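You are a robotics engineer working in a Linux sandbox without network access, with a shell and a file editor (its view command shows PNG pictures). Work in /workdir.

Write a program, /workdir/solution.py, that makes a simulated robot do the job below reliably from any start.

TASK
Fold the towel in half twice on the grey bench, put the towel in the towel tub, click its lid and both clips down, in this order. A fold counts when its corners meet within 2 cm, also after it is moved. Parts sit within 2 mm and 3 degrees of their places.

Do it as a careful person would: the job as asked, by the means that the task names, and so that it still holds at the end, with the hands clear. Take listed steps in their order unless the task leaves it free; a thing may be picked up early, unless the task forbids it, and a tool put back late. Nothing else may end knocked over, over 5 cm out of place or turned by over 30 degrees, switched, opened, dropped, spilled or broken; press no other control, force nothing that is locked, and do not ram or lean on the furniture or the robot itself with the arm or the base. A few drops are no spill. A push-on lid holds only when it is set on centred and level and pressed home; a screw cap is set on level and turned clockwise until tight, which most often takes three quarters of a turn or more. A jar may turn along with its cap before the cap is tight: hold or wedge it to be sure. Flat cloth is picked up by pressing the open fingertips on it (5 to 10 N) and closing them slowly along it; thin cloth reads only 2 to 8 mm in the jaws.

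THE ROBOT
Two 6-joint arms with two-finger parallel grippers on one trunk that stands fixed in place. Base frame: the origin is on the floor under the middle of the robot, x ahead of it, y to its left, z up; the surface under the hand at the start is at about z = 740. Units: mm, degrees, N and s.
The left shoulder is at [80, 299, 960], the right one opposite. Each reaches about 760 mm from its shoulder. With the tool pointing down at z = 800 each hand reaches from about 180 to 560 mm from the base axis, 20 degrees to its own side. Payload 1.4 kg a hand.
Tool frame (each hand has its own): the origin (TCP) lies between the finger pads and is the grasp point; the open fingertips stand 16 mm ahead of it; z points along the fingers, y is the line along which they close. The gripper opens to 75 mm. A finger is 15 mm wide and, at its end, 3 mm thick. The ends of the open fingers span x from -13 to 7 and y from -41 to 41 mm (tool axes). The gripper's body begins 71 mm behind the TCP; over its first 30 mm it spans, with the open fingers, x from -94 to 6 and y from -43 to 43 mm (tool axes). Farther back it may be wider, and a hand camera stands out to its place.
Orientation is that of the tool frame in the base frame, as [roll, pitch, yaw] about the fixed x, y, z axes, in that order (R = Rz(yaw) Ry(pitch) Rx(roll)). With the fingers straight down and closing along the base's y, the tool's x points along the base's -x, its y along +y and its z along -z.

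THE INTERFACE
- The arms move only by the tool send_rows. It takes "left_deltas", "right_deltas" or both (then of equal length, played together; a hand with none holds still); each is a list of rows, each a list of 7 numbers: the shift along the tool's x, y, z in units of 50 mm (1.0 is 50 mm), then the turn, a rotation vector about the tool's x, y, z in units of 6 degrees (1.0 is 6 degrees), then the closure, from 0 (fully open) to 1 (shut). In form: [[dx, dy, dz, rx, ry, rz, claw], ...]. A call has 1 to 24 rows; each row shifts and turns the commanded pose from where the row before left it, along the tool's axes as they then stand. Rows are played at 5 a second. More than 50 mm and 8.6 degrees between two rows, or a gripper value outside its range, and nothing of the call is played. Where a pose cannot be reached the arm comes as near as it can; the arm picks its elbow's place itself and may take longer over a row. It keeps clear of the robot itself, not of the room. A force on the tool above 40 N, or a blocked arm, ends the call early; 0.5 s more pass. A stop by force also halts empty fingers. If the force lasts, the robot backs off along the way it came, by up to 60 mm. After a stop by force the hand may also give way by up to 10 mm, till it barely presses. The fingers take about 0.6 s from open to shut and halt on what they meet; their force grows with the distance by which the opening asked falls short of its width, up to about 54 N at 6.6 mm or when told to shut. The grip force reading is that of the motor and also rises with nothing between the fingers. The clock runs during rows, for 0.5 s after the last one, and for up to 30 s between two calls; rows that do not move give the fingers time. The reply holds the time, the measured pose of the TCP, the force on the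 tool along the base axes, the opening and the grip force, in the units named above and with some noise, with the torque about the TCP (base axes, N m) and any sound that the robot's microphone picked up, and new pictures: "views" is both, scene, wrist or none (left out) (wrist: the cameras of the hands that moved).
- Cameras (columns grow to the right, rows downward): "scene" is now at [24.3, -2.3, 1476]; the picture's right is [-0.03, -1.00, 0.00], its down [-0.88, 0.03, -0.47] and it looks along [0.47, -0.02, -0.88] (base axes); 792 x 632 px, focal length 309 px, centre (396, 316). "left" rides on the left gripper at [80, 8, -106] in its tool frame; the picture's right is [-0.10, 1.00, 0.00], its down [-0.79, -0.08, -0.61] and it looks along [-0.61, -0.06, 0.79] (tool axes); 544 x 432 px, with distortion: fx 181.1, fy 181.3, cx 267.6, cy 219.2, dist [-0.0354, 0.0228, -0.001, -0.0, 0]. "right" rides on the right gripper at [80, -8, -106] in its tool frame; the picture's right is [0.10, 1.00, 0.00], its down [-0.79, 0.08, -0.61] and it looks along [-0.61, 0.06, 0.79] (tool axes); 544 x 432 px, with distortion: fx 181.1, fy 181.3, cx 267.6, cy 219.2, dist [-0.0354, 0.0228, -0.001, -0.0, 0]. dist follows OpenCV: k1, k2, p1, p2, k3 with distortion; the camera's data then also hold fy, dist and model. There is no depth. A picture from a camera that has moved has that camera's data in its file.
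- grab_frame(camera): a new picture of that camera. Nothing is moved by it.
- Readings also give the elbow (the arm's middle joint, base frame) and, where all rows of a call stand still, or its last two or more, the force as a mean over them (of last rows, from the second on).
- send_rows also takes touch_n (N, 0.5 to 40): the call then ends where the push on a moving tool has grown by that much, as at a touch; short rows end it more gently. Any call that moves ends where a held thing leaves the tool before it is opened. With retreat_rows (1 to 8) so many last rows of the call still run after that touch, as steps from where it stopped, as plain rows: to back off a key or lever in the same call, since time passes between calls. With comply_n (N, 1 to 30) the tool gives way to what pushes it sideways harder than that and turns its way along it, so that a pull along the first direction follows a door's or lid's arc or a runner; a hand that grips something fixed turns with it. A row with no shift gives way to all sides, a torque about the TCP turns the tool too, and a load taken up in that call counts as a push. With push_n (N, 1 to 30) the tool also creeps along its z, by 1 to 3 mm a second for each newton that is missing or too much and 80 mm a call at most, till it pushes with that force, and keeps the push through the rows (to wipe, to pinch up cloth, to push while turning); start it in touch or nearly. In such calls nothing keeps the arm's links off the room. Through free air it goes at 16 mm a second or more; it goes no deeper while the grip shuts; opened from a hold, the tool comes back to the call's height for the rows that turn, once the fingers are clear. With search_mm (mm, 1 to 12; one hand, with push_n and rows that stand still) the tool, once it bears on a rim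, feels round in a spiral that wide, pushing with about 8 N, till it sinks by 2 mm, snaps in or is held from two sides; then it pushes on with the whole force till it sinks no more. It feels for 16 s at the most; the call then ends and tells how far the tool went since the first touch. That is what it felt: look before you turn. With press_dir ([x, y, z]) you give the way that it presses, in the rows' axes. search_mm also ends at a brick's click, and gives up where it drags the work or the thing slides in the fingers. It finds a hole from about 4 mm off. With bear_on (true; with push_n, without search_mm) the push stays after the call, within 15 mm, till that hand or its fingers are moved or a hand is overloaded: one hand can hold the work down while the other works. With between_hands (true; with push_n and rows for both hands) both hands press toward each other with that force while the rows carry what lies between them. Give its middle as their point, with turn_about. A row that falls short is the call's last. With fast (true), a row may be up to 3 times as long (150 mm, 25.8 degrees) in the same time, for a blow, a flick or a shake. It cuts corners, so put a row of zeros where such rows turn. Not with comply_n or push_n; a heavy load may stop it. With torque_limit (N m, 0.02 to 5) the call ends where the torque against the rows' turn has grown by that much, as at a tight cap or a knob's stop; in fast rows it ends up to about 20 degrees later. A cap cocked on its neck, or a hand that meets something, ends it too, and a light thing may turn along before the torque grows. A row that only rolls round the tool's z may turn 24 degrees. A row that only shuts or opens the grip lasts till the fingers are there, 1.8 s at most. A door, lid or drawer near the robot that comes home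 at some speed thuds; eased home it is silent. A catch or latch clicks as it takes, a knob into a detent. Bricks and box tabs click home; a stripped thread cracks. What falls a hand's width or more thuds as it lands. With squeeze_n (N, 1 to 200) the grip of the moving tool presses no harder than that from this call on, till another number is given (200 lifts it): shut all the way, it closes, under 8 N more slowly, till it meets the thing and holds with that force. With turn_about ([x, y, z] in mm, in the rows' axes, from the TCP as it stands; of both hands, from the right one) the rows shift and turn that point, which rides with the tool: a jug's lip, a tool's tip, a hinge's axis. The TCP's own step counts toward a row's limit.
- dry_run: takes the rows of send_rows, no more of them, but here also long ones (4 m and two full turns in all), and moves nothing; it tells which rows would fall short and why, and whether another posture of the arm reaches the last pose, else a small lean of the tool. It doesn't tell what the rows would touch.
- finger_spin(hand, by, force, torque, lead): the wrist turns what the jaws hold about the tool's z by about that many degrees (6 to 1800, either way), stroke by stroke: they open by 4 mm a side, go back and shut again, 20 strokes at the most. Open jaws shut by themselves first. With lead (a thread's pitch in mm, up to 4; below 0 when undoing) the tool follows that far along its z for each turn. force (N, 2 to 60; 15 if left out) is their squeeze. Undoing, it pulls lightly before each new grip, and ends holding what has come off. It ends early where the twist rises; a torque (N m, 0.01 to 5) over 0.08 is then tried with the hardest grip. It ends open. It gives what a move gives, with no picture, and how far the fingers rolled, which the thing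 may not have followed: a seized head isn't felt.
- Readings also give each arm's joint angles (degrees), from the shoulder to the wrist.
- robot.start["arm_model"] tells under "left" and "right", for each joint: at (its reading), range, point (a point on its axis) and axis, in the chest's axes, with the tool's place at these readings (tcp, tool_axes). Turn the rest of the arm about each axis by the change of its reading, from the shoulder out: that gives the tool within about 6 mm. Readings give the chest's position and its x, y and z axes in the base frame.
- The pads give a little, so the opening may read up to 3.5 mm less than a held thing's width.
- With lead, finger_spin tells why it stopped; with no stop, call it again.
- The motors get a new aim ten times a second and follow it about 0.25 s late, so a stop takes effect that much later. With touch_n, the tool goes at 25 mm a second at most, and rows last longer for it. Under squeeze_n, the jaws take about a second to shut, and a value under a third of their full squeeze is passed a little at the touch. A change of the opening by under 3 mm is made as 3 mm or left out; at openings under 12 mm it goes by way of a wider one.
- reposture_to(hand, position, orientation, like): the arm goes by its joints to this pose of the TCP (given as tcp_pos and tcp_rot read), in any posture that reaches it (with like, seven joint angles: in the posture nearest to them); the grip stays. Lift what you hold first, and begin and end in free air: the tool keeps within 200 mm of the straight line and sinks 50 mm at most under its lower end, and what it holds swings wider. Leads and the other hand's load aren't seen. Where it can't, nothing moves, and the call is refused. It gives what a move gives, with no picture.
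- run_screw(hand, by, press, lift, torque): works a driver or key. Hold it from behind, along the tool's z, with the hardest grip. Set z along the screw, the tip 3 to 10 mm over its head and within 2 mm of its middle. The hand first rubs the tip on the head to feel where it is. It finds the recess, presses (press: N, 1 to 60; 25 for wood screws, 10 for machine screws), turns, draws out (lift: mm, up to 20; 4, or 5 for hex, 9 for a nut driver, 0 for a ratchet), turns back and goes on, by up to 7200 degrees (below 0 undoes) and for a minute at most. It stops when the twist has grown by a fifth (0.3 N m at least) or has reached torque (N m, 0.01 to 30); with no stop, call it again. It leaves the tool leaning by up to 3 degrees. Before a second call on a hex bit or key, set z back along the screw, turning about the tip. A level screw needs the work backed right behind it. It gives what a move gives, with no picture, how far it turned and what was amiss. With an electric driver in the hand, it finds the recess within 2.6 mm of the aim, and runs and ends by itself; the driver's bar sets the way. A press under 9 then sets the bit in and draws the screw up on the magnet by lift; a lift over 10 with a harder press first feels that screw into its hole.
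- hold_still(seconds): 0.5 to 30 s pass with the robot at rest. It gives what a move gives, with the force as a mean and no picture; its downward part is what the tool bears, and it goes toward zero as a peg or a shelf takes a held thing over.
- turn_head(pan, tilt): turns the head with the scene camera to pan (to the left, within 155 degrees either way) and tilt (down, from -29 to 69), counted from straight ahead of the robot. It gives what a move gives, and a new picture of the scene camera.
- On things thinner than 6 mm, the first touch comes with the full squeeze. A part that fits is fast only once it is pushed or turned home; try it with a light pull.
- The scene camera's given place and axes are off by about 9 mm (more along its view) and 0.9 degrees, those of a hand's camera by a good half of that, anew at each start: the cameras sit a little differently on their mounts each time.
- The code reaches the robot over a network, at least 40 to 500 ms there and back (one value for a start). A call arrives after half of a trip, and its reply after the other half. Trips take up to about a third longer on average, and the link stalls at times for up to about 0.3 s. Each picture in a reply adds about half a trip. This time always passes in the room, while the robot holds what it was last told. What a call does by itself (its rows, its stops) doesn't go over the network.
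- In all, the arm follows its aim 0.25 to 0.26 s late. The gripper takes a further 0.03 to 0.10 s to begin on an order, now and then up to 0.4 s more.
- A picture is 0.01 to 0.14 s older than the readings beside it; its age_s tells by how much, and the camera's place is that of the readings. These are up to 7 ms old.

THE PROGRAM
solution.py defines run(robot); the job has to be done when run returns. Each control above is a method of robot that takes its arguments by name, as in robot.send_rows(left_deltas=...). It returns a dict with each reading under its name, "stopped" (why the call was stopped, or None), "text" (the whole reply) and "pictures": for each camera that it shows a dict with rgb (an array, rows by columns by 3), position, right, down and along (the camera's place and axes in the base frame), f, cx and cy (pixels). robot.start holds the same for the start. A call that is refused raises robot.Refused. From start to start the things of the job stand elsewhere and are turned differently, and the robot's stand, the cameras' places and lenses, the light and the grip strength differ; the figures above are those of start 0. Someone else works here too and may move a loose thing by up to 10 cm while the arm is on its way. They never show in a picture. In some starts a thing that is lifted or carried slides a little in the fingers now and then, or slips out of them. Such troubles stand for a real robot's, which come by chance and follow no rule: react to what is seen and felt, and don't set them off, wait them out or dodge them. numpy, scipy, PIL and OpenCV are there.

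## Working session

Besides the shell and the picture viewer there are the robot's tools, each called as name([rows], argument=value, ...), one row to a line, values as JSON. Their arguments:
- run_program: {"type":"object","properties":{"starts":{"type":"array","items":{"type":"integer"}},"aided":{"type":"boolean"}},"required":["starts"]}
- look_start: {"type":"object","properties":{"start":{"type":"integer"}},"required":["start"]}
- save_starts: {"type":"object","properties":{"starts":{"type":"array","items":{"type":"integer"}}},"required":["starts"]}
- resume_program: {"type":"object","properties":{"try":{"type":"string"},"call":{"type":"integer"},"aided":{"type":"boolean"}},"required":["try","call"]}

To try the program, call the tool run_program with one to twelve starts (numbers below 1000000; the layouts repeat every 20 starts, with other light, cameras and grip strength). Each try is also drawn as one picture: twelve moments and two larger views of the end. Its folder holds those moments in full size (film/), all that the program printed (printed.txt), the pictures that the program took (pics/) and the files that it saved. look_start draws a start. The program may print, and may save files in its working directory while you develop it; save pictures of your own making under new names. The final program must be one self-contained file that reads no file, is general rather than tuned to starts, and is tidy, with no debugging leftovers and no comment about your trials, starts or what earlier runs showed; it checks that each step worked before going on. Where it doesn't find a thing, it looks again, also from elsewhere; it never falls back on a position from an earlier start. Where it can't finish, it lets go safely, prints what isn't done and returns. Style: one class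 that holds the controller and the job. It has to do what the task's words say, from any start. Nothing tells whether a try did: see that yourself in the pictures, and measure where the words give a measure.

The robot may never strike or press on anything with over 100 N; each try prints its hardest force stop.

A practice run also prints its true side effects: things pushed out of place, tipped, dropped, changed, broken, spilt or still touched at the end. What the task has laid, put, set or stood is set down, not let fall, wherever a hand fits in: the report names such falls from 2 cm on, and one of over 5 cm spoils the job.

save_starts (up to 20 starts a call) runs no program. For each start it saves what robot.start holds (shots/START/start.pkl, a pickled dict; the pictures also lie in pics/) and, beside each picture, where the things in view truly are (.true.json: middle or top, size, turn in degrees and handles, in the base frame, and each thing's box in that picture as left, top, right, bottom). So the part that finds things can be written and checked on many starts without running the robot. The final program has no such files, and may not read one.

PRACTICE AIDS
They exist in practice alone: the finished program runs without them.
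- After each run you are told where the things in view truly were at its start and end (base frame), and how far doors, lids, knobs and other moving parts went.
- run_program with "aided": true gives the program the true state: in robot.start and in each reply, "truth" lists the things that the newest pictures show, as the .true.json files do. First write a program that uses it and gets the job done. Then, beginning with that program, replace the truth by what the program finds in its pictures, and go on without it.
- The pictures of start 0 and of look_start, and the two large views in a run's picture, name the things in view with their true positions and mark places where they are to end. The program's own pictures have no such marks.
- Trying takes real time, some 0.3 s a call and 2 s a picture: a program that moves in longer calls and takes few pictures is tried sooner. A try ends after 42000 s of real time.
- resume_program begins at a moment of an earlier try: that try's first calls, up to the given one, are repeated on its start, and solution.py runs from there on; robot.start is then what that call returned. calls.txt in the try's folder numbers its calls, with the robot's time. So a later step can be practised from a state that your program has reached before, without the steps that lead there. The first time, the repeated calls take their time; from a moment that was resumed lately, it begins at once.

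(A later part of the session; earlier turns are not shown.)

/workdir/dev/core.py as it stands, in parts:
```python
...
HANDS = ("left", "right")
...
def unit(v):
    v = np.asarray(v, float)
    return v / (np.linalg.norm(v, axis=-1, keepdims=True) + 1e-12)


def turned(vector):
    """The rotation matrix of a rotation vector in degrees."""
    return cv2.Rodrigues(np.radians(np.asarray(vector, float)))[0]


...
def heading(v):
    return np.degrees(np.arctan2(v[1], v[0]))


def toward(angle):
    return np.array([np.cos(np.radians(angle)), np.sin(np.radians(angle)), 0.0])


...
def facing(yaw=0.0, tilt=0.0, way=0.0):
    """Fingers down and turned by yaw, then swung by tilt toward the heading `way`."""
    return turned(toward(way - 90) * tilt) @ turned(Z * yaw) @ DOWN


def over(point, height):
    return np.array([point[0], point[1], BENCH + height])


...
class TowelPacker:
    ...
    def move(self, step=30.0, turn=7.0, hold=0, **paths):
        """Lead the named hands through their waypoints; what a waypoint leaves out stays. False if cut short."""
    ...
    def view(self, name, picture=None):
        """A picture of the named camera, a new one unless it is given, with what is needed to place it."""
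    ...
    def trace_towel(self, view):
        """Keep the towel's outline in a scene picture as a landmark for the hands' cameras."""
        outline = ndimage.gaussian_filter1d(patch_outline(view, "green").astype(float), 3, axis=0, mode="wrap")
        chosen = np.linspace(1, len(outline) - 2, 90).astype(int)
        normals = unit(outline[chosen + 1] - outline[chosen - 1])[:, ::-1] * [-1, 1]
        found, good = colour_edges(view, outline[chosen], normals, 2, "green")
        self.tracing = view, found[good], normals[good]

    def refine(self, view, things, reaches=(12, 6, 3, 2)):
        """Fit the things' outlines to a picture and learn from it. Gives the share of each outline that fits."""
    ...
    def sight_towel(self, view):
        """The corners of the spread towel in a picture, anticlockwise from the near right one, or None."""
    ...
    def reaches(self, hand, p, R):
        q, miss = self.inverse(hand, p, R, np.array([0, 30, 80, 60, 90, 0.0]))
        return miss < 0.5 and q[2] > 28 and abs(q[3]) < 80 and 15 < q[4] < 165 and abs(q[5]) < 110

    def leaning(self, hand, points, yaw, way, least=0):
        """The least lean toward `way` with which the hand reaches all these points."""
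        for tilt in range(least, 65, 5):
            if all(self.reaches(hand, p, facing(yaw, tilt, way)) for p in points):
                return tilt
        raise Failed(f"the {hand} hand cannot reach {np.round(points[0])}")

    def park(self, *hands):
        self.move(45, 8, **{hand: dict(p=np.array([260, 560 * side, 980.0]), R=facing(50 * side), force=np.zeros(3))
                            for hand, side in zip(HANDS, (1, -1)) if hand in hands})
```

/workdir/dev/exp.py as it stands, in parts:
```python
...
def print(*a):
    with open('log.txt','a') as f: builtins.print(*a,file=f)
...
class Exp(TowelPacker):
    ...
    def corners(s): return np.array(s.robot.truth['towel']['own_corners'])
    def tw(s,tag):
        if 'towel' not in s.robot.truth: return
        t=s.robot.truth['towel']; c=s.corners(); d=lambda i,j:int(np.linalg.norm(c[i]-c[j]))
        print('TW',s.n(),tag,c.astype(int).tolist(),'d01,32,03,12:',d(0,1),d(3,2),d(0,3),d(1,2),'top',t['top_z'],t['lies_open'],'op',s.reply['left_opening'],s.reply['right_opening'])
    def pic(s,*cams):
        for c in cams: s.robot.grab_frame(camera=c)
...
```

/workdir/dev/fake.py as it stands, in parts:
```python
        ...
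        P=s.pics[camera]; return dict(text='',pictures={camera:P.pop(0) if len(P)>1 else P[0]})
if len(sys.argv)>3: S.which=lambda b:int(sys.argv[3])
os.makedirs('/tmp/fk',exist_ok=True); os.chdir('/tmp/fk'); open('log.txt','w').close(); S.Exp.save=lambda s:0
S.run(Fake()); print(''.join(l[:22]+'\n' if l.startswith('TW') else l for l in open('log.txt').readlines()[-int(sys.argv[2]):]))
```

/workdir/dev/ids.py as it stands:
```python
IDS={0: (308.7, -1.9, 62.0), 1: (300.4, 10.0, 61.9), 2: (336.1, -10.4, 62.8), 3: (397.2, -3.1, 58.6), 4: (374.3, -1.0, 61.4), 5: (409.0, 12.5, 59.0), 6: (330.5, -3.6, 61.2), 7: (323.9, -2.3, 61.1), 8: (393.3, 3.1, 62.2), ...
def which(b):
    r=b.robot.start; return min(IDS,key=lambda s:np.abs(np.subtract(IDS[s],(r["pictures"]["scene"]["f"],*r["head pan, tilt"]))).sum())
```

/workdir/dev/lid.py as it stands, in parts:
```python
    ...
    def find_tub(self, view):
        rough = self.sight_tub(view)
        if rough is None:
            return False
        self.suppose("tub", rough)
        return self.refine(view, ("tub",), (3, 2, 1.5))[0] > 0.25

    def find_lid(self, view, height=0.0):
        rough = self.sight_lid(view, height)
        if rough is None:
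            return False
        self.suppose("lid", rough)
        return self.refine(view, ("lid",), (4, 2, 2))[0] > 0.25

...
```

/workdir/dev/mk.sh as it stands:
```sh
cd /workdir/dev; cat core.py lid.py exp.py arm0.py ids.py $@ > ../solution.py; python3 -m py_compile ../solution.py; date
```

```bash
cd /workdir/dev; sed -i "s/            if e and n!='grab_frame'/            if any(e) and n!='grab_frame'/" exp.py; cat > e9.py <<'E'
O=np.zeros(3)
def survey(b):
    V=[b.view(h,b.robot.start['pictures'][h]) for h in HANDS]
    b.park(*HANDS); v=b.view('scene'); b.find_lid(v); b.find_tub(v); b.trace_towel(v)
    for w in V: b.refine(w,('lid','towel'),(40,25,15,8,4,2))
    return v
def pinch(b,g,R,op,force=7,rate=8):
    hs=list(g)
    b.move(15,**{h:[dict(p=g[h]+Z*12,R=R[h],opening=op),dict(p=g[h]+Z*5),dict(p=g[h]),dict(force=-Z*force)] for h in hs})
    for k in range(3):
        o={h:b.reply[h+'_opening'] for h in hs}; n=max(1,int(np.ceil(max(o.values())/rate)))
        ok=b.move(**{h:[dict(p=g[h],R=R[h],force=-Z*force,opening=o[h])]*(k>0)+[dict(p=g[h]+Z*.6*(i%2),opening=x) for i,x in enumerate(np.linspace(o[h],0,n+1))][1:] for h in hs}); b.tw('pinch')
        if ok: break
        for h in hs: b.aim[h]['opening']=b.reply[h+'_opening']
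    b.pic(*hs)
def fit(b,h,p,R,way,Q=np.eye(3)):
    for k in range(0,60,2):
        S=Q@turned(toward(way-90)*k)@R
        if b.reaches(h,p,S): return dict(p=p,R=S,force=O)
    print('unreachable',h,p); return dict(p=p,R=Q@R,force=O)
def fold1(b,v,overhang):
    op=40
    c=np.c_[b.sight_towel(v),np.full(4,741.)]; u=unit(c[1]-c[0]+c[2]-c[3]); w=np.cross(Z,u); a=heading(u)
    p=c[1]+w*110-u*25; R=facing(a,b.leaning('right',[p+u*50+Z*50],a,a),a); gl=(c[2]+c[3])/2-w*30; RL=facing(a-90,b.leaning('left',[gl+Z*90],a-90,a-90),a-90)
    b.move(45,8,hold=1,right=[dict(p=np.array([380,-380,920.]),R=facing(-10,10)),dict(p=p+Z*70,R=R)],left=[dict(p=np.array([330,330,950.]),R=facing(-20)),dict(p=gl+Z*90,R=RL,opening=op)])
    for h in HANDS: b.refine(b.view(h),('lid','towel'),(25,15,8,4,2))
    b.move(12,right=[dict(p=p+Z*10),dict(p=p),dict(force=-Z*3),dict(force=-Z*3+u*2.5),dict(p=p+u*32),dict(force=O),dict(p=p+u*32+Z*30)])
    T0=b.robot.start['truth']; b.off=(np.c_[b.sight_towel(v),np.full(4,741.)]-np.array([x for x in T0 if x['name']=='towel'][0]['own_corners'])).mean(0)*[1,1,0]
    b.ye=[x for x in T0 if x['name']=='grey bench'][0]['top'][1]-640+b.off[1]
    b.tw('smooth'); c=b.corners()+b.off; c[:,2]=741; u=unit(c[1]-c[0]+c[2]-c[3]); w=np.cross(Z,u); a=heading(u); print('off',b.off)
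    g={'right':(c[0]+c[1])/2+w*40,'left':(c[2]+c[3])/2-w*30}; R={'left':RL,'right':facing(a+90)}
    b.move(45,8,right=dict(p=g['right']+Z*50,R=R['right'],opening=op),left=dict(p=g['left']+Z*50)); b.pic(*HANDS)
    c=b.corners()+b.off; c[:,2]=741; g={'right':(c[0]+c[1])/2+w*40,'left':(c[2]+c[3])/2-w*30}
    pinch(b,g,R,op)
    span=np.linalg.norm(g['left']-g['right']); yr=b.ye-overhang+40; ys={'right':yr,'left':yr+span}; L=130; x0=295; S={'left':-90,'right':90}
    def path(P): return {h:[fit(b,h,over((x,ys[h]),z),facing(S[h]),S[h]) for x,z in P] for h in HANDS}
    P=path([(x0,L+25)])
    b.move(20,hold=1,**{h:[dict(force=O),fit(b,h,g[h]+Z*90,R[h],S[h]),fit(b,h,g[h]+Z*150-X*25,R[h],S[h])]+P[h] for h in HANDS}); b.tw('hang')
    e=x0+65+L-22
    b.move(14,**path([(x0+15,L+3),(x0+65,L-22),(e-10,10),(e,8)]))
    P=path([(e+30,14),(e+30,60)])
    b.move(15,**{h:[dict(opening=30),{}]+P[h] for h in HANDS}); b.tw('fold1'); b.pic(*HANDS)
def R_at(b,x,y,z,roll=0,least=0): return fit(b,'right',over((x,y),z),facing(0,least),0,turned(X*roll))
def face(b,x):
    ye=b.ye; R=turned(X*65)@facing(0,30)
    b.move(35,8,right=[dict(p=over((x,ye-70),60),R=R,opening=75),dict(p=over((x,ye-45),-8))]); b.pic('right')
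    b.move(10,hold=1,right=[dict(p=over((x,ye+4),-8)),dict(p=over((x,ye+4),8),opening=50)]); b.pic('right')
    b.move(hold=1,right=[dict(p=over((x,ye+1),6),opening=30),dict(p=over((x,ye-2),5),opening=15),dict(p=over((x,ye-4),4),opening=0)]); b.tw('face'); b.pic('right')
def main(b):
    sid=which(b)
    k2,p2,roll,k3,p3={0:('A',45,0,'face',55),1:('A',45,35,'corner',25),20:('A',32,0,'corner',31),21:('A',32,35,'face',35),16:('F',74,0,'corner',25),36:('F',74,20,'corner',31),12:('F',74,0,'edge',50),4:('F',55,10,'corner',20),
        32:('M',62,0,'corner',28),24:('M',75,0,'edge',50),6:('SF',74,0,'face',70),26:('SA',45,0,'corner',28)}[sid]
    fold1(b,survey(b),30 if 'F' in k2 or k3=='face' else -5)
    b.move(45,8,left=dict(p=np.array([300,230,900.]),R=facing(-45,15,-45),opening=75),right=dict(p=np.array([380,-230,850.]),R=facing(20,10,20)))
    c=b.corners()+b.off; yl=c[2:,1].mean(); yr=yl-357; ym=(yl+yr)/2; xl=c[2:,0].mean(); xr=c[:2,0].mean(); r='right'
    if k2 in('A','SA'):
        op=p2+10; g=R_at(b,xl+72,yl-p2+op/2,1); b.move(35,8,right={**g,'p':g['p']+Z*50,'opening':op}); b.pic(r); pinch(b,{r:g['p']},{r:g['R']},op); rad=179-p2
    if 'F' in k2: face(b,xr+p2); rad=179-25
    if k2 in('A','F'):
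        s=1 if k2=='A' else -1; xa,xb=(xl+72,xr+72) if s>0 else (xr+p2,xl+p2); r0=0 if s>0 else 55
        def arc(A): return [R_at(b,xa+(xb-xa)*t/180,ym+s*rad*np.cos(np.radians(t)),11+.8*rad*np.sin(np.radians(t)),r0*(1-t/180)**2-roll*t/180*-s,20 if s<0 else 0) for t in A]
        b.move(18,right=[dict(force=O)]+arc([15,40,65,90])); b.tw('up'); b.pic(r)
        b.move(15,right=arc([115,140,160])); b.tw('over'); b.pic(r)
        b.move(10,right=arc([180])); b.tw('down'); b.pic(r); p=b.aim[r]['p']
        b.move(right=dict(opening=36)); b.tw('open'); b.pic(r)
        b.move(12,right=[dict(p=p-Y*s*(179-rad+15)+Z*5),dict(p=p-Y*s*(179-rad+15)+Z*70)]); side=-s
    elif k2=='M':
        g=R_at(b,(xl+xr)/2+68,ym,2); x=g['p'][0]; b.move(35,8,right={**g,'p':g['p']+Z*50,'opening':p2}); pinch(b,{r:g['p']},{r:g['R']},p2,9); L=179-p2/2; y0=yl
        b.move(20,hold=1,right=[dict(force=O),R_at(b,x,ym,100),R_at(b,x,ym+30,L+40),R_at(b,x,y0,L+40)]); b.tw('hang'); b.pic(r)
        e=y0-80-L+20
        b.move(14,right=[R_at(b,x,y0-15,L+20),R_at(b,x,y0-80,L-20),R_at(b,x,e+10,12),R_at(b,x,e,10)]); b.tw('down'); b.pic(r)
        b.move(15,right=[dict(opening=30),{},R_at(b,x,e-35,20),R_at(b,x,e-35,70)]); side=1
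    else:
        s=1 if k2=='SA' else -1; x=b.aim[r]['p'][0]; y0=yl if s>0 else b.ye+10; L=179+rad
        b.move(25,hold=1,right=[dict(force=O),R_at(b,x,ym+s*130,80,0 if s>0 else 25,20),R_at(b,x,ym,220,0,20),R_at(b,x,ym,L+20,0,20),R_at(b,x,y0,L+20,0,20)]); b.tw('hang'); b.pic(r,'scene')
        b.move(15,right=[R_at(b,x,y0-s*15,L+3,0,20),R_at(b,x,y0-s*65,L-22,0,20),R_at(b,x,y0-s*225,L-190,0,20)]); b.tw('turn'); b.pic(r)
        c=b.corners()+b.off; F=c[:2].mean(0) if s>0 else c[2:].mean(0); y=F[1]-s*(179-rad); x=F[0]+72
        b.move(15,right=[R_at(b,x,y-s*60,85,0,20),R_at(b,x,y-s*8,30,0 if s>0 else 30,20),R_at(b,x,y,11,0 if s>0 else 30,20)]); b.tw('down'); b.pic(r); p=b.aim[r]['p']
        b.move(12,right=[dict(opening=36),{},dict(p=p+Y*s*(179-rad+15)+Z*5),dict(p=p+Y*s*(179-rad+15)+Z*70)]); side=s; k3='edge' if k3=='face' else k3
    b.tw('fold2'); b.pic(r)
    D=(b.corners()+b.off).mean(0); h=r
    if k3=='corner':
        way=-45*side; h='left' if side>0 else r; op=min(75,2*p3+14); g=fit(b,h,over(D+toward(way)*p3,0),facing(way,10,way),way); L=232-p3; R0=facing(way,10,way); tw=way
        b.move(40,8,**{r:dict(p=np.array([330,-330,900.]),R=facing(0)),h:{**g,'p':g['p']+Z*70,'opening':op}}); b.pic(h); pinch(b,{h:g['p']},{h:g['R']},op,6)
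    else:
        way=-90*side; R0=facing(0,10); tw=0
        if k3=='face': face(b,D[0]+p3); L=155; R0=facing(0,30)
        else:
            g=R_at(b,D[0]+p3,D[1]-side*(42-29),1); b.move(35,8,right={**g,'p':g['p']+Z*50,'opening':58}); b.pic(r); pinch(b,{r:g['p']},{r:g['R']},58); L=140
    p=b.aim[h]['p']; d=toward(way); sh=40 if k3=='face' else 0
    def at(s,z): return fit(b,h,over(p+d*s,z),R0,tw)
    b.move(18,**{h:[dict(force=O),at(25,80)]}); b.tw('half'); b.pic(h)
    b.move(20,hold=2,**{h:[at(L*.6,L),at(L+sh,L+50)]}); b.tw('hang'); b.pic(h,'scene')
    b.move(14,**{h:[at(L+sh-10,L+25),at(L+sh-70,L-15),at(sh-25,15),at(sh-30,5)]}); b.tw('laid'); b.pic(h)
    b.move(12,**{h:[dict(opening=20),dict(opening=40),dict(opening=60),{},at(sh-50,20),at(sh-50,80)]}); b.tw('moved'); b.pic(h,'scene')
E
sh mk.sh e9.py; cat >> fake.py <<'E'
E
python3 - <<'E'
s=open('/workdir/dev/fake.py').read()
s=s.replace("os.makedirs('/tmp/fk'","if len(sys.argv)>3: S.which=lambda b:int(sys.argv[3])\nos.makedirs('/tmp/fk'")
open('/workdir/dev/fake.py','w').write(s)
E
for v in 0 1 36 12 32 6 26; do echo == $v; python3 fake.py ../runs/010_start0 100 $v 2>&1 | grep -v ^reach | cut -c1-60| sed -E 's/TW #[0-9]+ (t[0-9]+) r[0-9]+/\1/' | tr '\n' ' ' | cut -c1-700; echo; done
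```

```text
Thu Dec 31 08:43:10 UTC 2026
== 0
t12 smooth [[ off [ 4.5  4.9 -0. ] t19 pinch [[ t24 hang [[2 t30 fold1 [[ t40 pinch [[ t44 up [[247 t47 over [[2 t49 down [[2 t49 open [[2 t53 fold2 [[ t59 face [[2 t62 half [[2 t66 hang [[2 t71 laid [[2 t74 moved [[  

== 1
t12 smooth [[ off [ 4.5  4.9 -0. ] t19 pinch [[ t24 hang [[2 t30 fold1 [[ t40 pinch [[ t44 up [[247 t47 over [[2 t48 down [[2 t49 open [[2 t52 fold2 [[ t59 pinch [[ t62 half [[2 t66 hang [[2 t72 laid [[2 t75 moved [[  

== 36
t12 smooth [[ off [ 4.5  4.9 -0. ] t19 pinch [[ t24 hang [[2 t30 fold1 [[ t40 face [[2 t44 up [[247 t47 over [[2 t49 down [[2 t50 open [[2 t53 fold2 [[ t61 pinch [[ t63 half [[2 unreachable left [ 557.3 -264.6  991. ] t67 hang [[2 unreachable left [ 550.2 -257.5  966. ] t74 laid [[2 t77 moved [[  

== 12
t12 smooth [[ off [ 4.5  4.9 -0. ] t19 pinch [[ t24 hang [[2 t30 fold1 [[ t40 face [[2 t44 up [[247 t47 over [[2 t49 down [[2 t50 open [[2 t53 fold2 [[ t59 pinch [[ t62 half [[2 t65 hang [[2 t70 laid [[2 t73 moved [[  

== 32
t12 smooth [[ off [ 4.5  4.9 -0. ] t19 pinch [[ t24 hang [[2 t30 fold1 [[ t39 pinch [[ t45 hang [[2 t50 down [[2 t52 fold2 [[ t60 pinch [[ t62 half [[2 unreachable left [ 557.3 -264.6  994. ] t66 hang [[2 unreachable left [ 550.2 -257.5  969. ] t73 laid [[2 t76 moved [[  

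== 6
t12 smooth [[ off [ 4.5  4.9 -0. ] t19 pinch [[ t24 hang [[2 t30 fold1 [[ t40 face [[2 t47 hang [[2 t52 turn [[2 t58 down [[2 t61 fold2 [[ t67 pinch [[ t70 half [[2 t73 hang [[2 t77 laid [[2 t80 moved [[  

== 26
t12 smooth [[ off [ 4.5  4.9 -0. ] t19 pinch [[ t24 hang [[2 t30 fold1 [[ t40 pinch [[ t47 hang [[2 t52 turn [[2 t58 down [[2 t61 fold2 [[ t69 pinch [[ t71 half [[2 unreachable left [ 557.3 -264.6  994. ] t75 hang [[2 unreachable left [ 550.2 -257.5  969. ] t82 laid [[2 t85 moved [[  
```

run_program(starts=[0,1,20,21,16,36,12,4,32,24,6,26], aided=true)

```text
start 0: the program ran to its end; ended at 92 s after 50 calls; force stops 0; side effects: none; picture: runs/012_start0/film.png
truly, at the start (base frame, mm): towel middle [389.0, -105.0, 742.0], its own corners [[247.0, -282.0, 743.0], [527.0, -281.0, 741.0], [538.0, 70.0, 741.0], [243.0, 71.0, 741.0]], 95% lying open; grey bench top [469.0, 350.0, 740.0], turned -90.0 degrees; towel tub top [608.0, 284.0, 744.0], turned -103.0 degrees; towel tub middle [608.0, 284.0, 769.0], turned -103.0 degrees; blue tub lid middle [340.0, 230.0, 758.0], turned 95.0 degrees; right tub clip middle [328.0, 362.0, 754.0], turned to 99.8 degrees (shut 0.0, open 100.0); left tub clip middle [352.0, 98.0, 754.0], turned to 99.8 degrees (shut 0.0, open 100.0); crumpled t-shirt middle [372.0, 545.0, 770.0], its own corners (two of the hem, then the upper outer ends) [[295.0, 565.0, 742.0], [361.0, 516.0, 744.0], [360.0, 459.0, 741.0], [317.0, 634.0, 741.0]], the middle of its top edge [471.0, 520.0, 749.0], 18% lying open
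truly, at the end (base frame, mm): towel middle [396.0, -216.0, 743.0], its own corners [[338.0, -309.0, 745.0], [340.0, -309.0, 741.0], [337.0, -306.0, 748.0], [335.0, -309.0, 747.0]], 26% lying open; towel tub top [608.0, 284.0, 744.0], turned -103.0 degrees; towel tub middle [608.0, 284.0, 769.0], turned -103.0 degrees; blue tub lid middle [340.0, 230.0, 758.0], turned 95.0 degrees; right tub clip middle [328.0, 362.0, 754.0], turned to 99.8 degrees (shut 0.0, open 100.0); left tub clip middle [352.0, 98.0, 754.0], turned to 99.8 degrees (shut 0.0, open 100.0); crumpled t-shirt middle [372.0, 545.0, 770.0], its own corners (two of the hem, then the upper outer ends) [[295.0, 565.0, 742.0], [361.0, 516.0, 744.0], [360.0, 459.0, 741.0], [317.0, 634.0, 741.0]], the middle of its top edge [471.0, 520.0, 749.0], 18% lying open
truly, parts that move: right tub clip turns from 0 (shut) to 100 (open) degrees: 99.8 at the start, 99.8 to 99.8 on the way, 99.8 at the end; left tub clip turns from 0 (shut) to 100 (open) degrees: 99.8 at the start, 99.8 to 99.8 on the way, 99.8 at the end

start 1: the program ran to its end; ended at 93 s after 52 calls; force stops 0; side effects: none; picture: runs/012_start1/film.png
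truly, at the start (base frame, mm): towel middle [389.0, -105.0, 742.0], its own corners [[247.0, -282.0, 743.0], [527.0, -281.0, 741.0], [538.0, 70.0, 741.0], [243.0, 71.0, 741.0]], 95% lying open; grey bench top [469.0, 350.0, 740.0], turned -90.0 degrees; towel tub top [600.0, 241.0, 744.0], turned -95.0 degrees; towel tub middle [600.0, 241.0, 769.0], turned -95.0 degrees; blue tub lid middle [337.0, 254.0, 758.0], turned -92.0 degrees; right tub clip middle [333.0, 121.0, 754.0], turned to 99.9 degrees (shut 0.0, open 100.0); left tub clip middle [340.0, 386.0, 754.0], turned to 99.9 degrees (shut 0.0, open 100.0); crumpled t-shirt middle [372.0, 545.0, 770.0], its own corners (two of the hem, then the upper outer ends) [[295.0, 565.0, 742.0], [361.0, 516.0, 744.0], [360.0, 459.0, 741.0], [317.0, 634.0, 741.0]], the middle of its top edge [471.0, 520.0, 749.0], 18% lying open
truly, at the end (base frame, mm): towel middle [386.0, -241.0, 753.0], its own corners [[312.0, -328.0, 737.0], [363.0, -277.0, 741.0], [301.0, -328.0, 749.0], [303.0, -328.0, 745.0]], 22% lying open; towel tub top [600.0, 241.0, 744.0], turned -95.0 degrees; towel tub middle [600.0, 241.0, 769.0], turned -95.0 degrees; blue tub lid middle [337.0, 254.0, 758.0], turned -92.0 degrees; right tub clip middle [333.0, 121.0, 754.0], turned to 99.9 degrees (shut 0.0, open 100.0); left tub clip middle [340.0, 386.0, 754.0], turned to 99.9 degrees (shut 0.0, open 100.0); crumpled t-shirt middle [372.0, 545.0, 770.0], its own corners (two of the hem, then the upper outer ends) [[295.0, 565.0, 742.0], [361.0, 516.0, 744.0], [360.0, 459.0, 741.0], [317.0, 634.0, 741.0]], the middle of its top edge [471.0, 520.0, 749.0], 18% lying open
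truly, parts that move: right tub clip turns from 0 (shut) to 100 (open) degrees: 99.9 at the start, 99.9 to 99.9 on the way, 99.9 at the end; left tub clip turns from 0 (shut) to 100 (open) degrees: 99.9 at the start, 99.9 to 99.9 on the way, 99.9 at the end

start 20: the program ran to its end; ended at 112 s after 50 calls; force stops 0; side effects: none; picture: runs/012_start20/film.png
truly, at the start (base frame, mm): towel middle [389.0, -105.0, 742.0], its own corners [[247.0, -282.0, 743.0], [527.0, -281.0, 741.0], [538.0, 70.0, 741.0], [243.0, 71.0, 741.0]], 95% lying open; grey bench top [469.0, 350.0, 740.0], turned -90.0 degrees; towel tub top [608.0, 284.0, 744.0], turned -103.0 degrees; towel tub middle [608.0, 284.0, 769.0], turned -103.0 degrees; blue tub lid middle [340.0, 230.0, 758.0], turned 95.0 degrees; left tub clip middle [352.0, 98.0, 754.0], turned to 99.8 degrees (shut 0.0, open 100.0); right tub clip middle [328.0, 362.0, 754.0], turned to 99.8 degrees (shut 0.0, open 100.0); crumpled t-shirt middle [372.0, 545.0, 770.0], its own corners (two of the hem, then the upper outer ends) [[295.0, 565.0, 742.0], [361.0, 516.0, 744.0], [360.0, 459.0, 741.0], [317.0, 634.0, 741.0]], the middle of its top edge [471.0, 520.0, 749.0], 18% lying open
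truly, at the end (base frame, mm): towel middle [373.0, -210.0, 748.0], its own corners [[308.0, -294.0, 751.0], [315.0, -295.0, 741.0], [356.0, -164.0, 744.0], [310.0, -315.0, 759.0]], 27% lying open; towel tub top [608.0, 284.0, 744.0], turned -103.0 degrees; towel tub middle [608.0, 284.0, 769.0], turned -103.0 degrees; blue tub lid middle [340.0, 230.0, 758.0], turned 95.0 degrees; right tub clip middle [328.0, 362.0, 754.0], turned to 99.8 degrees (shut 0.0, open 100.0); left tub clip middle [352.0, 98.0, 754.0], turned to 99.8 degrees (shut 0.0, open 100.0); crumpled t-shirt middle [372.0, 545.0, 770.0], its own corners (two of the hem, then the upper outer ends) [[295.0, 565.0, 742.0], [361.0, 516.0, 744.0], [360.0, 459.0, 741.0], [317.0, 634.0, 741.0]], the middle of its top edge [471.0, 520.0, 749.0], 18% lying open
truly, parts that move: left tub clip turns from 0 (shut) to 100 (open) degrees: 99.8 at the start, 99.8 to 99.8 on the way, 99.8 at the end; right tub clip turns from 0 (shut) to 100 (open) degrees: 99.8 at the start, 99.8 to 99.8 on the way, 99.8 at the end

start 21: the program ran to its end; ended at 94 s after 50 calls; force stops 0; side effects: none; picture: runs/012_start21/film.png
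truly, at the start (base frame, mm): towel middle [389.0, -105.0, 742.0], its own corners [[247.0, -282.0, 743.0], [527.0, -281.0, 741.0], [538.0, 70.0, 741.0], [243.0, 71.0, 741.0]], 95% lying open; grey bench top [469.0, 350.0, 740.0], turned -90.0 degrees; towel tub top [600.0, 241.0, 744.0], turned -95.0 degrees; towel tub middle [600.0, 241.0, 769.0], turned -95.0 degrees; blue tub lid middle [337.0, 254.0, 758.0], turned -92.0 degrees; right tub clip middle [333.0, 121.0, 754.0], turned to 99.9 degrees (shut 0.0, open 100.0); left tub clip middle [340.0, 386.0, 754.0], turned to 99.9 degrees (shut 0.0, open 100.0); crumpled t-shirt middle [372.0, 545.0, 770.0], its own corners (two of the hem, then the upper outer ends) [[295.0, 565.0, 742.0], [361.0, 516.0, 744.0], [360.0, 459.0, 741.0], [317.0, 634.0, 741.0]], the middle of its top edge [471.0, 520.0, 749.0], 18% lying open
truly, at the end (base frame, mm): towel middle [389.0, -204.0, 748.0], its own corners [[334.0, -296.0, 746.0], [336.0, -296.0, 741.0], [341.0, -265.0, 757.0], [359.0, -320.0, 752.0]], 26% lying open; towel tub top [600.0, 241.0, 744.0], turned -95.0 degrees; towel tub middle [600.0, 241.0, 769.0], turned -95.0 degrees; blue tub lid middle [337.0, 254.0, 758.0], turned -92.0 degrees; right tub clip middle [333.0, 121.0, 754.0], turned to 99.9 degrees (shut 0.0, open 100.0); left tub clip middle [340.0, 386.0, 754.0], turned to 99.9 degrees (shut 0.0, open 100.0); crumpled t-shirt middle [372.0, 545.0, 770.0], its own corners (two of the hem, then the upper outer ends) [[295.0, 565.0, 742.0], [361.0, 516.0, 744.0], [360.0, 459.0, 741.0], [317.0, 634.0, 741.0]], the middle of its top edge [471.0, 520.0, 749.0], 18% lying open
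truly, parts that move: right tub clip turns from 0 (shut) to 100 (open) degrees: 99.9 at the start, 99.9 to 99.9 on the way, 99.9 at the end; left tub clip turns from 0 (shut) to 100 (open) degrees: 99.9 at the start, 99.9 to 99.9 on the way, 99.9 at the end

start 16: the program ran to its end; ended at 86 s after 51 calls; force stops 0; side effects: none; picture: runs/012_start16/film.png
truly, at the start (base frame, mm): towel middle [395.0, -116.0, 742.0], its own corners [[253.0, -294.0, 743.0], [534.0, -292.0, 741.0], [543.0, 59.0, 741.0], [248.0, 59.0, 741.0]], 93% lying open; grey bench top [469.0, 350.0, 740.0], turned -90.0 degrees; towel tub top [600.0, 267.0, 744.0], turned -85.0 degrees; towel tub middle [600.0, 267.0, 769.0], turned -85.0 degrees; blue tub lid middle [336.0, 231.0, 758.0], turned 84.0 degrees; left tub clip middle [322.0, 99.0, 754.0], turned to 99.8 degrees (shut 0.0, open 100.0); right tub clip middle [350.0, 363.0, 754.0], turned to 99.8 degrees (shut 0.0, open 100.0); crumpled t-shirt middle [372.0, 545.0, 770.0], its own corners (two of the hem, then the upper outer ends) [[295.0, 565.0, 742.0], [361.0, 516.0, 744.0], [360.0, 459.0, 741.0], [317.0, 634.0, 741.0]], the middle of its top edge [471.0, 520.0, 749.0], 18% lying open
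truly, at the end (base frame, mm): towel middle [388.0, -5.0, 749.0], its own corners [[306.0, 77.0, 743.0], [308.0, 69.0, 754.0], [320.0, 66.0, 741.0], [313.0, 59.0, 745.0]], 23% lying open; grey bench top [469.0, 350.0, 740.0], turned -90.0 degrees; towel tub middle [600.0, 267.0, 769.0], turned -85.0 degrees; blue tub lid middle [336.0, 233.0, 758.0], turned 84.0 degrees; left tub clip middle [321.0, 101.0, 754.0], turned to 100.0 degrees (shut 0.0, open 100.0); right tub clip middle [350.0, 364.0, 754.0], turned to 99.8 degrees (shut 0.0, open 100.0)
truly, parts that move: left tub clip turns from 0 (shut) to 100 (open) degrees: 99.8 at the start, 99.8 to 100 on the way, 100 at the end; right tub clip turns from 0 (shut) to 100 (open) degrees: 99.8 at the start, 99.8 to 99.8 on the way, 99.8 at the end

start 36: the program ran to its end; ended at 94 s after 51 calls; force stops 0; side effects: none; picture: runs/012_start36/film.png
truly, at the start (base frame, mm): towel middle [395.0, -116.0, 742.0], its own corners [[253.0, -294.0, 743.0], [534.0, -292.0, 741.0], [543.0, 59.0, 741.0], [248.0, 59.0, 741.0]], 93% lying open; grey bench top [469.0, 350.0, 740.0], turned -90.0 degrees; towel tub top [600.0, 267.0, 744.0], turned -85.0 degrees; towel tub middle [600.0, 267.0, 769.0], turned -85.0 degrees; blue tub lid middle [336.0, 231.0, 758.0], turned 84.0 degrees; left tub clip middle [322.0, 99.0, 754.0], turned to 99.8 degrees (shut 0.0, open 100.0); right tub clip middle [350.0, 363.0, 754.0], turned to 99.8 degrees (shut 0.0, open 100.0); crumpled t-shirt middle [372.0, 545.0, 770.0], its own corners (two of the hem, then the upper outer ends) [[295.0, 565.0, 742.0], [361.0, 516.0, 744.0], [360.0, 459.0, 741.0], [317.0, 634.0, 741.0]], the middle of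 its top edge [471.0, 520.0, 749.0], 18% lying open
truly, at the end (base frame, mm): towel middle [380.0, 11.0, 755.0], its own corners [[290.0, 73.0, 751.0], [292.0, 72.0, 762.0], [310.0, 79.0, 747.0], [295.0, 70.0, 749.0]], 19% lying open; grey bench top [469.0, 350.0, 740.0], turned -90.0 degrees; towel tub middle [600.0, 267.0, 769.0], turned -85.0 degrees; blue tub lid middle [335.0, 248.0, 758.0], turned 84.0 degrees; left tub clip middle [320.0, 117.0, 754.0], turned to 100.0 degrees (shut 0.0, open 100.0); right tub clip middle [350.0, 380.0, 754.0], turned to 99.7 degrees (shut 0.0, open 100.0)
truly, parts that move: left tub clip turns from 0 (shut) to 100 (open) degrees: 99.8 at the start, 99.8 to 100 on the way, 100 at the end; right tub clip turns from 0 (shut) to 100 (open) degrees: 99.8 at the start, 99.7 to 99.8 on the way, 99.7 at the end

start 12: the program ran to its end; ended at 96 s after 51 calls; force stops 0; side effects: none; picture: runs/012_start12/film.png
truly, at the start (base frame, mm): towel middle [360.0, -105.0, 742.0], its own corners [[204.0, -270.0, 743.0], [483.0, -292.0, 741.0], [522.0, 57.0, 741.0], [228.0, 82.0, 741.0]], 94% lying open; grey bench top [469.0, 350.0, 740.0], turned -90.0 degrees; towel tub top [602.0, 313.0, 744.0], turned -81.0 degrees; towel tub middle [602.0, 313.0, 769.0], turned -81.0 degrees; blue tub lid middle [350.0, 229.0, 758.0], turned -92.0 degrees; left tub clip middle [355.0, 362.0, 754.0], turned to 99.9 degrees (shut 0.0, open 100.0); right tub clip middle [345.0, 97.0, 754.0], turned to 99.9 degrees (shut 0.0, open 100.0); crumpled t-shirt middle [372.0, 545.0, 770.0], its own corners (two of the hem, then the upper outer ends) [[295.0, 565.0, 742.0], [361.0, 516.0, 744.0], [360.0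, 459.0, 741.0], [317.0, 634.0, 741.0]], the middle of its top edge [471.0, 520.0, 749.0], 18% lying open
truly, at the end (base frame, mm): towel middle [428.0, -22.0, 747.0], its own corners [[335.0, 62.0, 741.0], [358.0, 68.0, 741.0], [363.0, 43.0, 741.0], [363.0, 45.0, 742.0]], 27% lying open; grey bench top [469.0, 350.0, 740.0], turned -90.0 degrees; towel tub top [602.0, 313.0, 744.0], turned -81.0 degrees; towel tub middle [602.0, 313.0, 769.0], turned -81.0 degrees; blue tub lid middle [350.0, 229.0, 758.0], turned -92.0 degrees; right tub clip middle [345.0, 97.0, 754.0], turned to 99.9 degrees (shut 0.0, open 100.0); left tub clip middle [355.0, 362.0, 754.0], turned to 99.9 degrees (shut 0.0, open 100.0); crumpled t-shirt middle [372.0, 545.0, 770.0], its own corners (two of the hem, then the upper outer ends) [[295.0, 565.0, 742.0], [361.0, 516.0, 744.0], [360.0, 459.0, 741.0], [317.0, 634.0, 741.0]], the middle of its top edge [471.0, 520.0, 749.0], 18% lying open
truly, parts that move: left tub clip turns from 0 (shut) to 100 (open) degrees: 99.9 at the start, 99.9 to 99.9 on the way, 99.9 at the end; right tub clip turns from 0 (shut) to 100 (open) degrees: 99.9 at the start, 99.9 to 99.9 on the way, 99.9 at the end

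start 4: the program ran to its end; ended at 87 s after 51 calls; force stops 0; side effects: none; picture: runs/012_start4/film.png
truly, at the start (base frame, mm): towel middle [389.0, -155.0, 742.0], its own corners [[247.0, -332.0, 743.0], [527.0, -331.0, 741.0], [538.0, 20.0, 741.0], [243.0, 21.0, 741.0]], 95% lying open; grey bench top [469.0, 300.0, 740.0], turned -90.0 degrees; towel tub top [599.0, 161.0, 744.0], turned 96.0 degrees; towel tub middle [599.0, 161.0, 769.0], turned 96.0 degrees; blue tub lid middle [336.0, 170.0, 758.0], turned -86.0 degrees; crumpled t-shirt middle [372.0, 495.0, 770.0], its own corners (two of the hem, then the upper outer ends) [[295.0, 515.0, 742.0], [361.0, 466.0, 744.0], [360.0, 409.0, 741.0], [317.0, 584.0, 741.0]], the middle of its top edge [471.0, 470.0, 749.0], 18% lying open; right tub clip middle [345.0, 38.0, 754.0], turned to 99.9 degrees (shut 0.0, open 100.0); left tub clip middle [328.0, 303.0, 754.0], turned to 99.9 degrees (shut 0.0, open 100.0); folded orange t-shirt middle [372.0, 785.0, 771.0], turned -89.0 degrees; folded orange t-shirt middle [381.0, 778.0, 750.0], turned -91.0 degrees
truly, at the end (base frame, mm): towel middle [393.0, -69.0, 755.0], its own corners [[301.0, 12.0, 741.0], [301.0, 14.0, 745.0], [331.0, -52.0, 741.0], [320.0, -14.0, 741.0]], 22% lying open; grey bench top [469.0, 300.0, 740.0], turned -90.0 degrees; towel tub top [599.0, 161.0, 744.0], turned 96.0 degrees; towel tub middle [599.0, 161.0, 769.0], turned 96.0 degrees; blue tub lid middle [334.0, 186.0, 758.0], turned -87.0 degrees; right tub clip middle [341.0, 53.0, 754.0], turned to 100.0 degrees (shut 0.0, open 100.0); left tub clip middle [328.0, 318.0, 754.0], turned to 99.9 degrees (shut 0.0, open 100.0)
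truly, parts that move: right tub clip turns from 0 (shut) to 100 (open) degrees: 99.9 at the start, 99.9 to 100 on the way, 100 at the end; left tub clip turns from 0 (shut) to 100 (open) degrees: 99.9 at the start, 99.9 to 99.9 on the way, 99.9 at the end

start 32: the program ran to its end; ended at 105 s after 45 calls; force stops 0; side effects: none; picture: runs/012_start32/film.png
truly, at the start (base frame, mm): towel middle [360.0, -105.0, 742.0], its own corners [[204.0, -270.0, 743.0], [483.0, -292.0, 741.0], [522.0, 57.0, 741.0], [228.0, 82.0, 741.0]], 94% lying open; grey bench top [469.0, 350.0, 740.0], turned -90.0 degrees; towel tub top [602.0, 313.0, 744.0], turned -81.0 degrees; towel tub middle [602.0, 313.0, 769.0], turned -81.0 degrees; blue tub lid middle [350.0, 229.0, 758.0], turned -92.0 degrees; right tub clip middle [345.0, 97.0, 754.0], turned to 99.9 degrees (shut 0.0, open 100.0); crumpled t-shirt middle [372.0, 545.0, 770.0], its own corners (two of the hem, then the upper outer ends) [[295.0, 565.0, 742.0], [361.0, 516.0, 744.0], [360.0, 459.0, 741.0], [317.0, 634.0, 741.0]], the middle of its top edge [471.0, 520.0, 749.0], 18% lying open; left tub clip middle [355.0, 362.0, 754.0], turned to 99.9 degrees (shut 0.0, open 100.0); folded orange t-shirt middle [372.0, 835.0, 771.0], turned -89.0 degrees; folded orange t-shirt middle [381.0, 828.0, 750.0], turned -91.0 degrees
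truly, at the end (base frame, mm): towel middle [402.0, -41.0, 748.0], its own corners [[308.0, 18.0, 743.0], [353.0, 21.0, 741.0], [323.0, 27.0, 751.0], [332.0, 36.0, 744.0]], 24% lying open; towel tub middle [602.0, 313.0, 769.0], turned -81.0 degrees; blue tub lid middle [350.0, 229.0, 758.0], turned -92.0 degrees; right tub clip middle [345.0, 97.0, 754.0], turned to 99.9 degrees (shut 0.0, open 100.0)
truly, parts that move: right tub clip turns from 0 (shut) to 100 (open) degrees: 99.9 at the start, 99.9 to 99.9 on the way, 99.9 at the end; left tub clip turns from 0 (shut) to 100 (open) degrees: 99.9 at the start, 99.9 to 99.9 on the way, 99.9 at the end

start 24: the program ran to its end; ended at 90 s after 45 calls; force stops 0; side effects: none; picture: runs/012_start24/film.png
truly, at the start (base frame, mm): towel middle [389.0, -155.0, 742.0], its own corners [[247.0, -332.0, 743.0], [527.0, -331.0, 741.0], [538.0, 20.0, 741.0], [243.0, 21.0, 741.0]], 95% lying open; grey bench top [469.0, 300.0, 740.0], turned -90.0 degrees; towel tub top [599.0, 161.0, 744.0], turned 96.0 degrees; towel tub middle [599.0, 161.0, 769.0], turned 96.0 degrees; blue tub lid middle [336.0, 170.0, 758.0], turned -86.0 degrees; right tub clip middle [345.0, 38.0, 754.0], turned to 99.9 degrees (shut 0.0, open 100.0); left tub clip middle [328.0, 303.0, 754.0], turned to 99.9 degrees (shut 0.0, open 100.0); crumpled t-shirt middle [372.0, 495.0, 770.0], its own corners (two of the hem, then the upper outer ends) [[295.0, 515.0, 742.0], [361.0, 466.0, 744.0], [360.0, 409.0, 741.0], [317.0, 584.0, 741.0]], the middle of its top edge [471.0, 470.0, 749.0], 18% lying open
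truly, at the end (base frame, mm): towel middle [393.0, -112.0, 750.0], its own corners [[336.0, -34.0, 741.0], [340.0, -22.0, 741.0], [359.0, -168.0, 749.0], [329.0, 6.0, 741.0]], 25% lying open; grey bench top [469.0, 300.0, 740.0], turned -90.0 degrees; towel tub top [599.0, 161.0, 744.0], turned 96.0 degrees; towel tub middle [599.0, 161.0, 769.0], turned 96.0 degrees; blue tub lid middle [335.0, 174.0, 758.0], turned -86.0 degrees; right tub clip middle [343.0, 42.0, 754.0], turned to 100.0 degrees (shut 0.0, open 100.0); left tub clip middle [327.0, 307.0, 754.0], turned to 99.9 degrees (shut 0.0, open 100.0); crumpled t-shirt middle [372.0, 495.0, 770.0], its own corners (two of the hem, then the upper outer ends) [[295.0, 515.0, 742.0], [361.0, 466.0, 744.0], [360.0, 409.0, 741.0], [317.0, 584.0, 741.0]], the middle of its top edge [471.0, 470.0, 749.0], 18% lying open
truly, parts that move: right tub clip turns from 0 (shut) to 100 (open) degrees: 99.9 at the start, 99.9 to 100 on the way, 100 at the end; left tub clip turns from 0 (shut) to 100 (open) degrees: 99.9 at the start, 99.9 to 99.9 on the way, 99.9 at the end

start 6: the program ran to its end; ended at 101 s after 50 calls; force stops 0; side effects: none; picture: runs/012_start6/film.png
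truly, at the start (base frame, mm): towel middle [389.0, -155.0, 742.0], its own corners [[247.0, -332.0, 743.0], [527.0, -331.0, 741.0], [538.0, 20.0, 741.0], [243.0, 21.0, 741.0]], 95% lying open; grey bench top [469.0, 300.0, 740.0], turned -90.0 degrees; towel tub top [614.0, 160.0, 744.0], turned 168.0 degrees; towel tub middle [614.0, 160.0, 769.0], turned 168.0 degrees; blue tub lid middle [332.0, 173.0, 758.0], turned -92.0 degrees; right tub clip middle [327.0, 40.0, 754.0], turned to 99.9 degrees (shut 0.0, open 100.0); left tub clip middle [337.0, 305.0, 754.0], turned to 99.9 degrees (shut 0.0, open 100.0); crumpled t-shirt middle [372.0, 495.0, 770.0], its own corners (two of the hem, then the upper outer ends) [[295.0, 515.0, 742.0], [361.0, 466.0, 744.0], [360.0, 409.0, 741.0], [317.0, 584.0, 741.0]], the middle of its top edge [471.0, 470.0, 749.0], 18% lying open
truly, at the end (base frame, mm): towel middle [377.0, -323.0, 735.0], its own corners [[295.0, -362.0, 679.0], [299.0, -359.0, 671.0], [305.0, -356.0, 670.0], [318.0, -272.0, 743.0]], 18% lying open; towel tub top [614.0, 160.0, 744.0], turned 168.0 degrees; towel tub middle [614.0, 160.0, 769.0], turned 168.0 degrees; blue tub lid middle [332.0, 173.0, 758.0], turned -92.0 degrees; left tub clip middle [337.0, 305.0, 754.0], turned to 99.9 degrees (shut 0.0, open 100.0); right tub clip middle [327.0, 40.0, 754.0], turned to 99.9 degrees (shut 0.0, open 100.0); crumpled t-shirt middle [372.0, 495.0, 770.0], its own corners (two of the hem, then the upper outer ends) [[295.0, 515.0, 742.0], [361.0, 466.0, 744.0], [360.0, 409.0, 741.0], [317.0, 584.0, 741.0]], the middle of its top edge [471.0, 470.0, 749.0], 18% lying open
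truly, parts that move: right tub clip turns from 0 (shut) to 100 (open) degrees: 99.9 at the start, 99.9 to 99.9 on the way, 99.9 at the end; left tub clip turns from 0 (shut) to 100 (open) degrees: 99.9 at the start, 99.9 to 99.9 on the way, 99.9 at the end

start 26: the program ran to its end; ended at 111 s after 50 calls; force stops 0; side effects: none; picture: runs/012_start26/film.png
truly, at the start (base frame, mm): towel middle [389.0, -155.0, 742.0], its own corners [[247.0, -332.0, 743.0], [527.0, -331.0, 741.0], [538.0, 20.0, 741.0], [243.0, 21.0, 741.0]], 95% lying open; grey bench top [469.0, 300.0, 740.0], turned -90.0 degrees; towel tub top [614.0, 160.0, 744.0], turned 168.0 degrees; towel tub middle [614.0, 160.0, 769.0], turned 168.0 degrees; blue tub lid middle [332.0, 173.0, 758.0], turned -92.0 degrees; right tub clip middle [327.0, 40.0, 754.0], turned to 99.9 degrees (shut 0.0, open 100.0); left tub clip middle [337.0, 305.0, 754.0], turned to 99.9 degrees (shut 0.0, open 100.0); crumpled t-shirt middle [372.0, 495.0, 770.0], its own corners (two of the hem, then the upper outer ends) [[295.0, 515.0, 742.0], [361.0, 466.0, 744.0], [360.0, 409.0, 741.0], [317.0, 584.0, 741.0]], the middle of its top edge [471.0, 470.0, 749.0], 18% lying open
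truly, at the end (base frame, mm): towel middle [433.0, 12.0, 757.0], its own corners [[390.0, 95.0, 754.0], [405.0, 108.0, 764.0], [394.0, 50.0, 780.0], [395.0, 77.0, 784.0]], 19% lying open; grey bench top [469.0, 300.0, 740.0], turned -90.0 degrees; towel tub top [614.0, 161.0, 744.0], turned 168.0 degrees; towel tub middle [614.0, 161.0, 769.0], turned 168.0 degrees; blue tub lid middle [331.0, 184.0, 758.0], turned -89.0 degrees; right tub clip middle [334.0, 52.0, 754.0], turned to 99.9 degrees (shut 0.0, open 100.0); left tub clip middle [329.0, 317.0, 754.0], turned to 99.9 degrees (shut 0.0, open 100.0)
truly, parts that move: right tub clip turns from 0 (shut) to 100 (open) degrees: 99.9 at the start, 99.9 to 99.9 on the way, 99.9 at the end; left tub clip turns from 0 (shut) to 100 (open) degrees: 99.9 at the start, 99.9 to 99.9 on the way, 99.9 at the end
```

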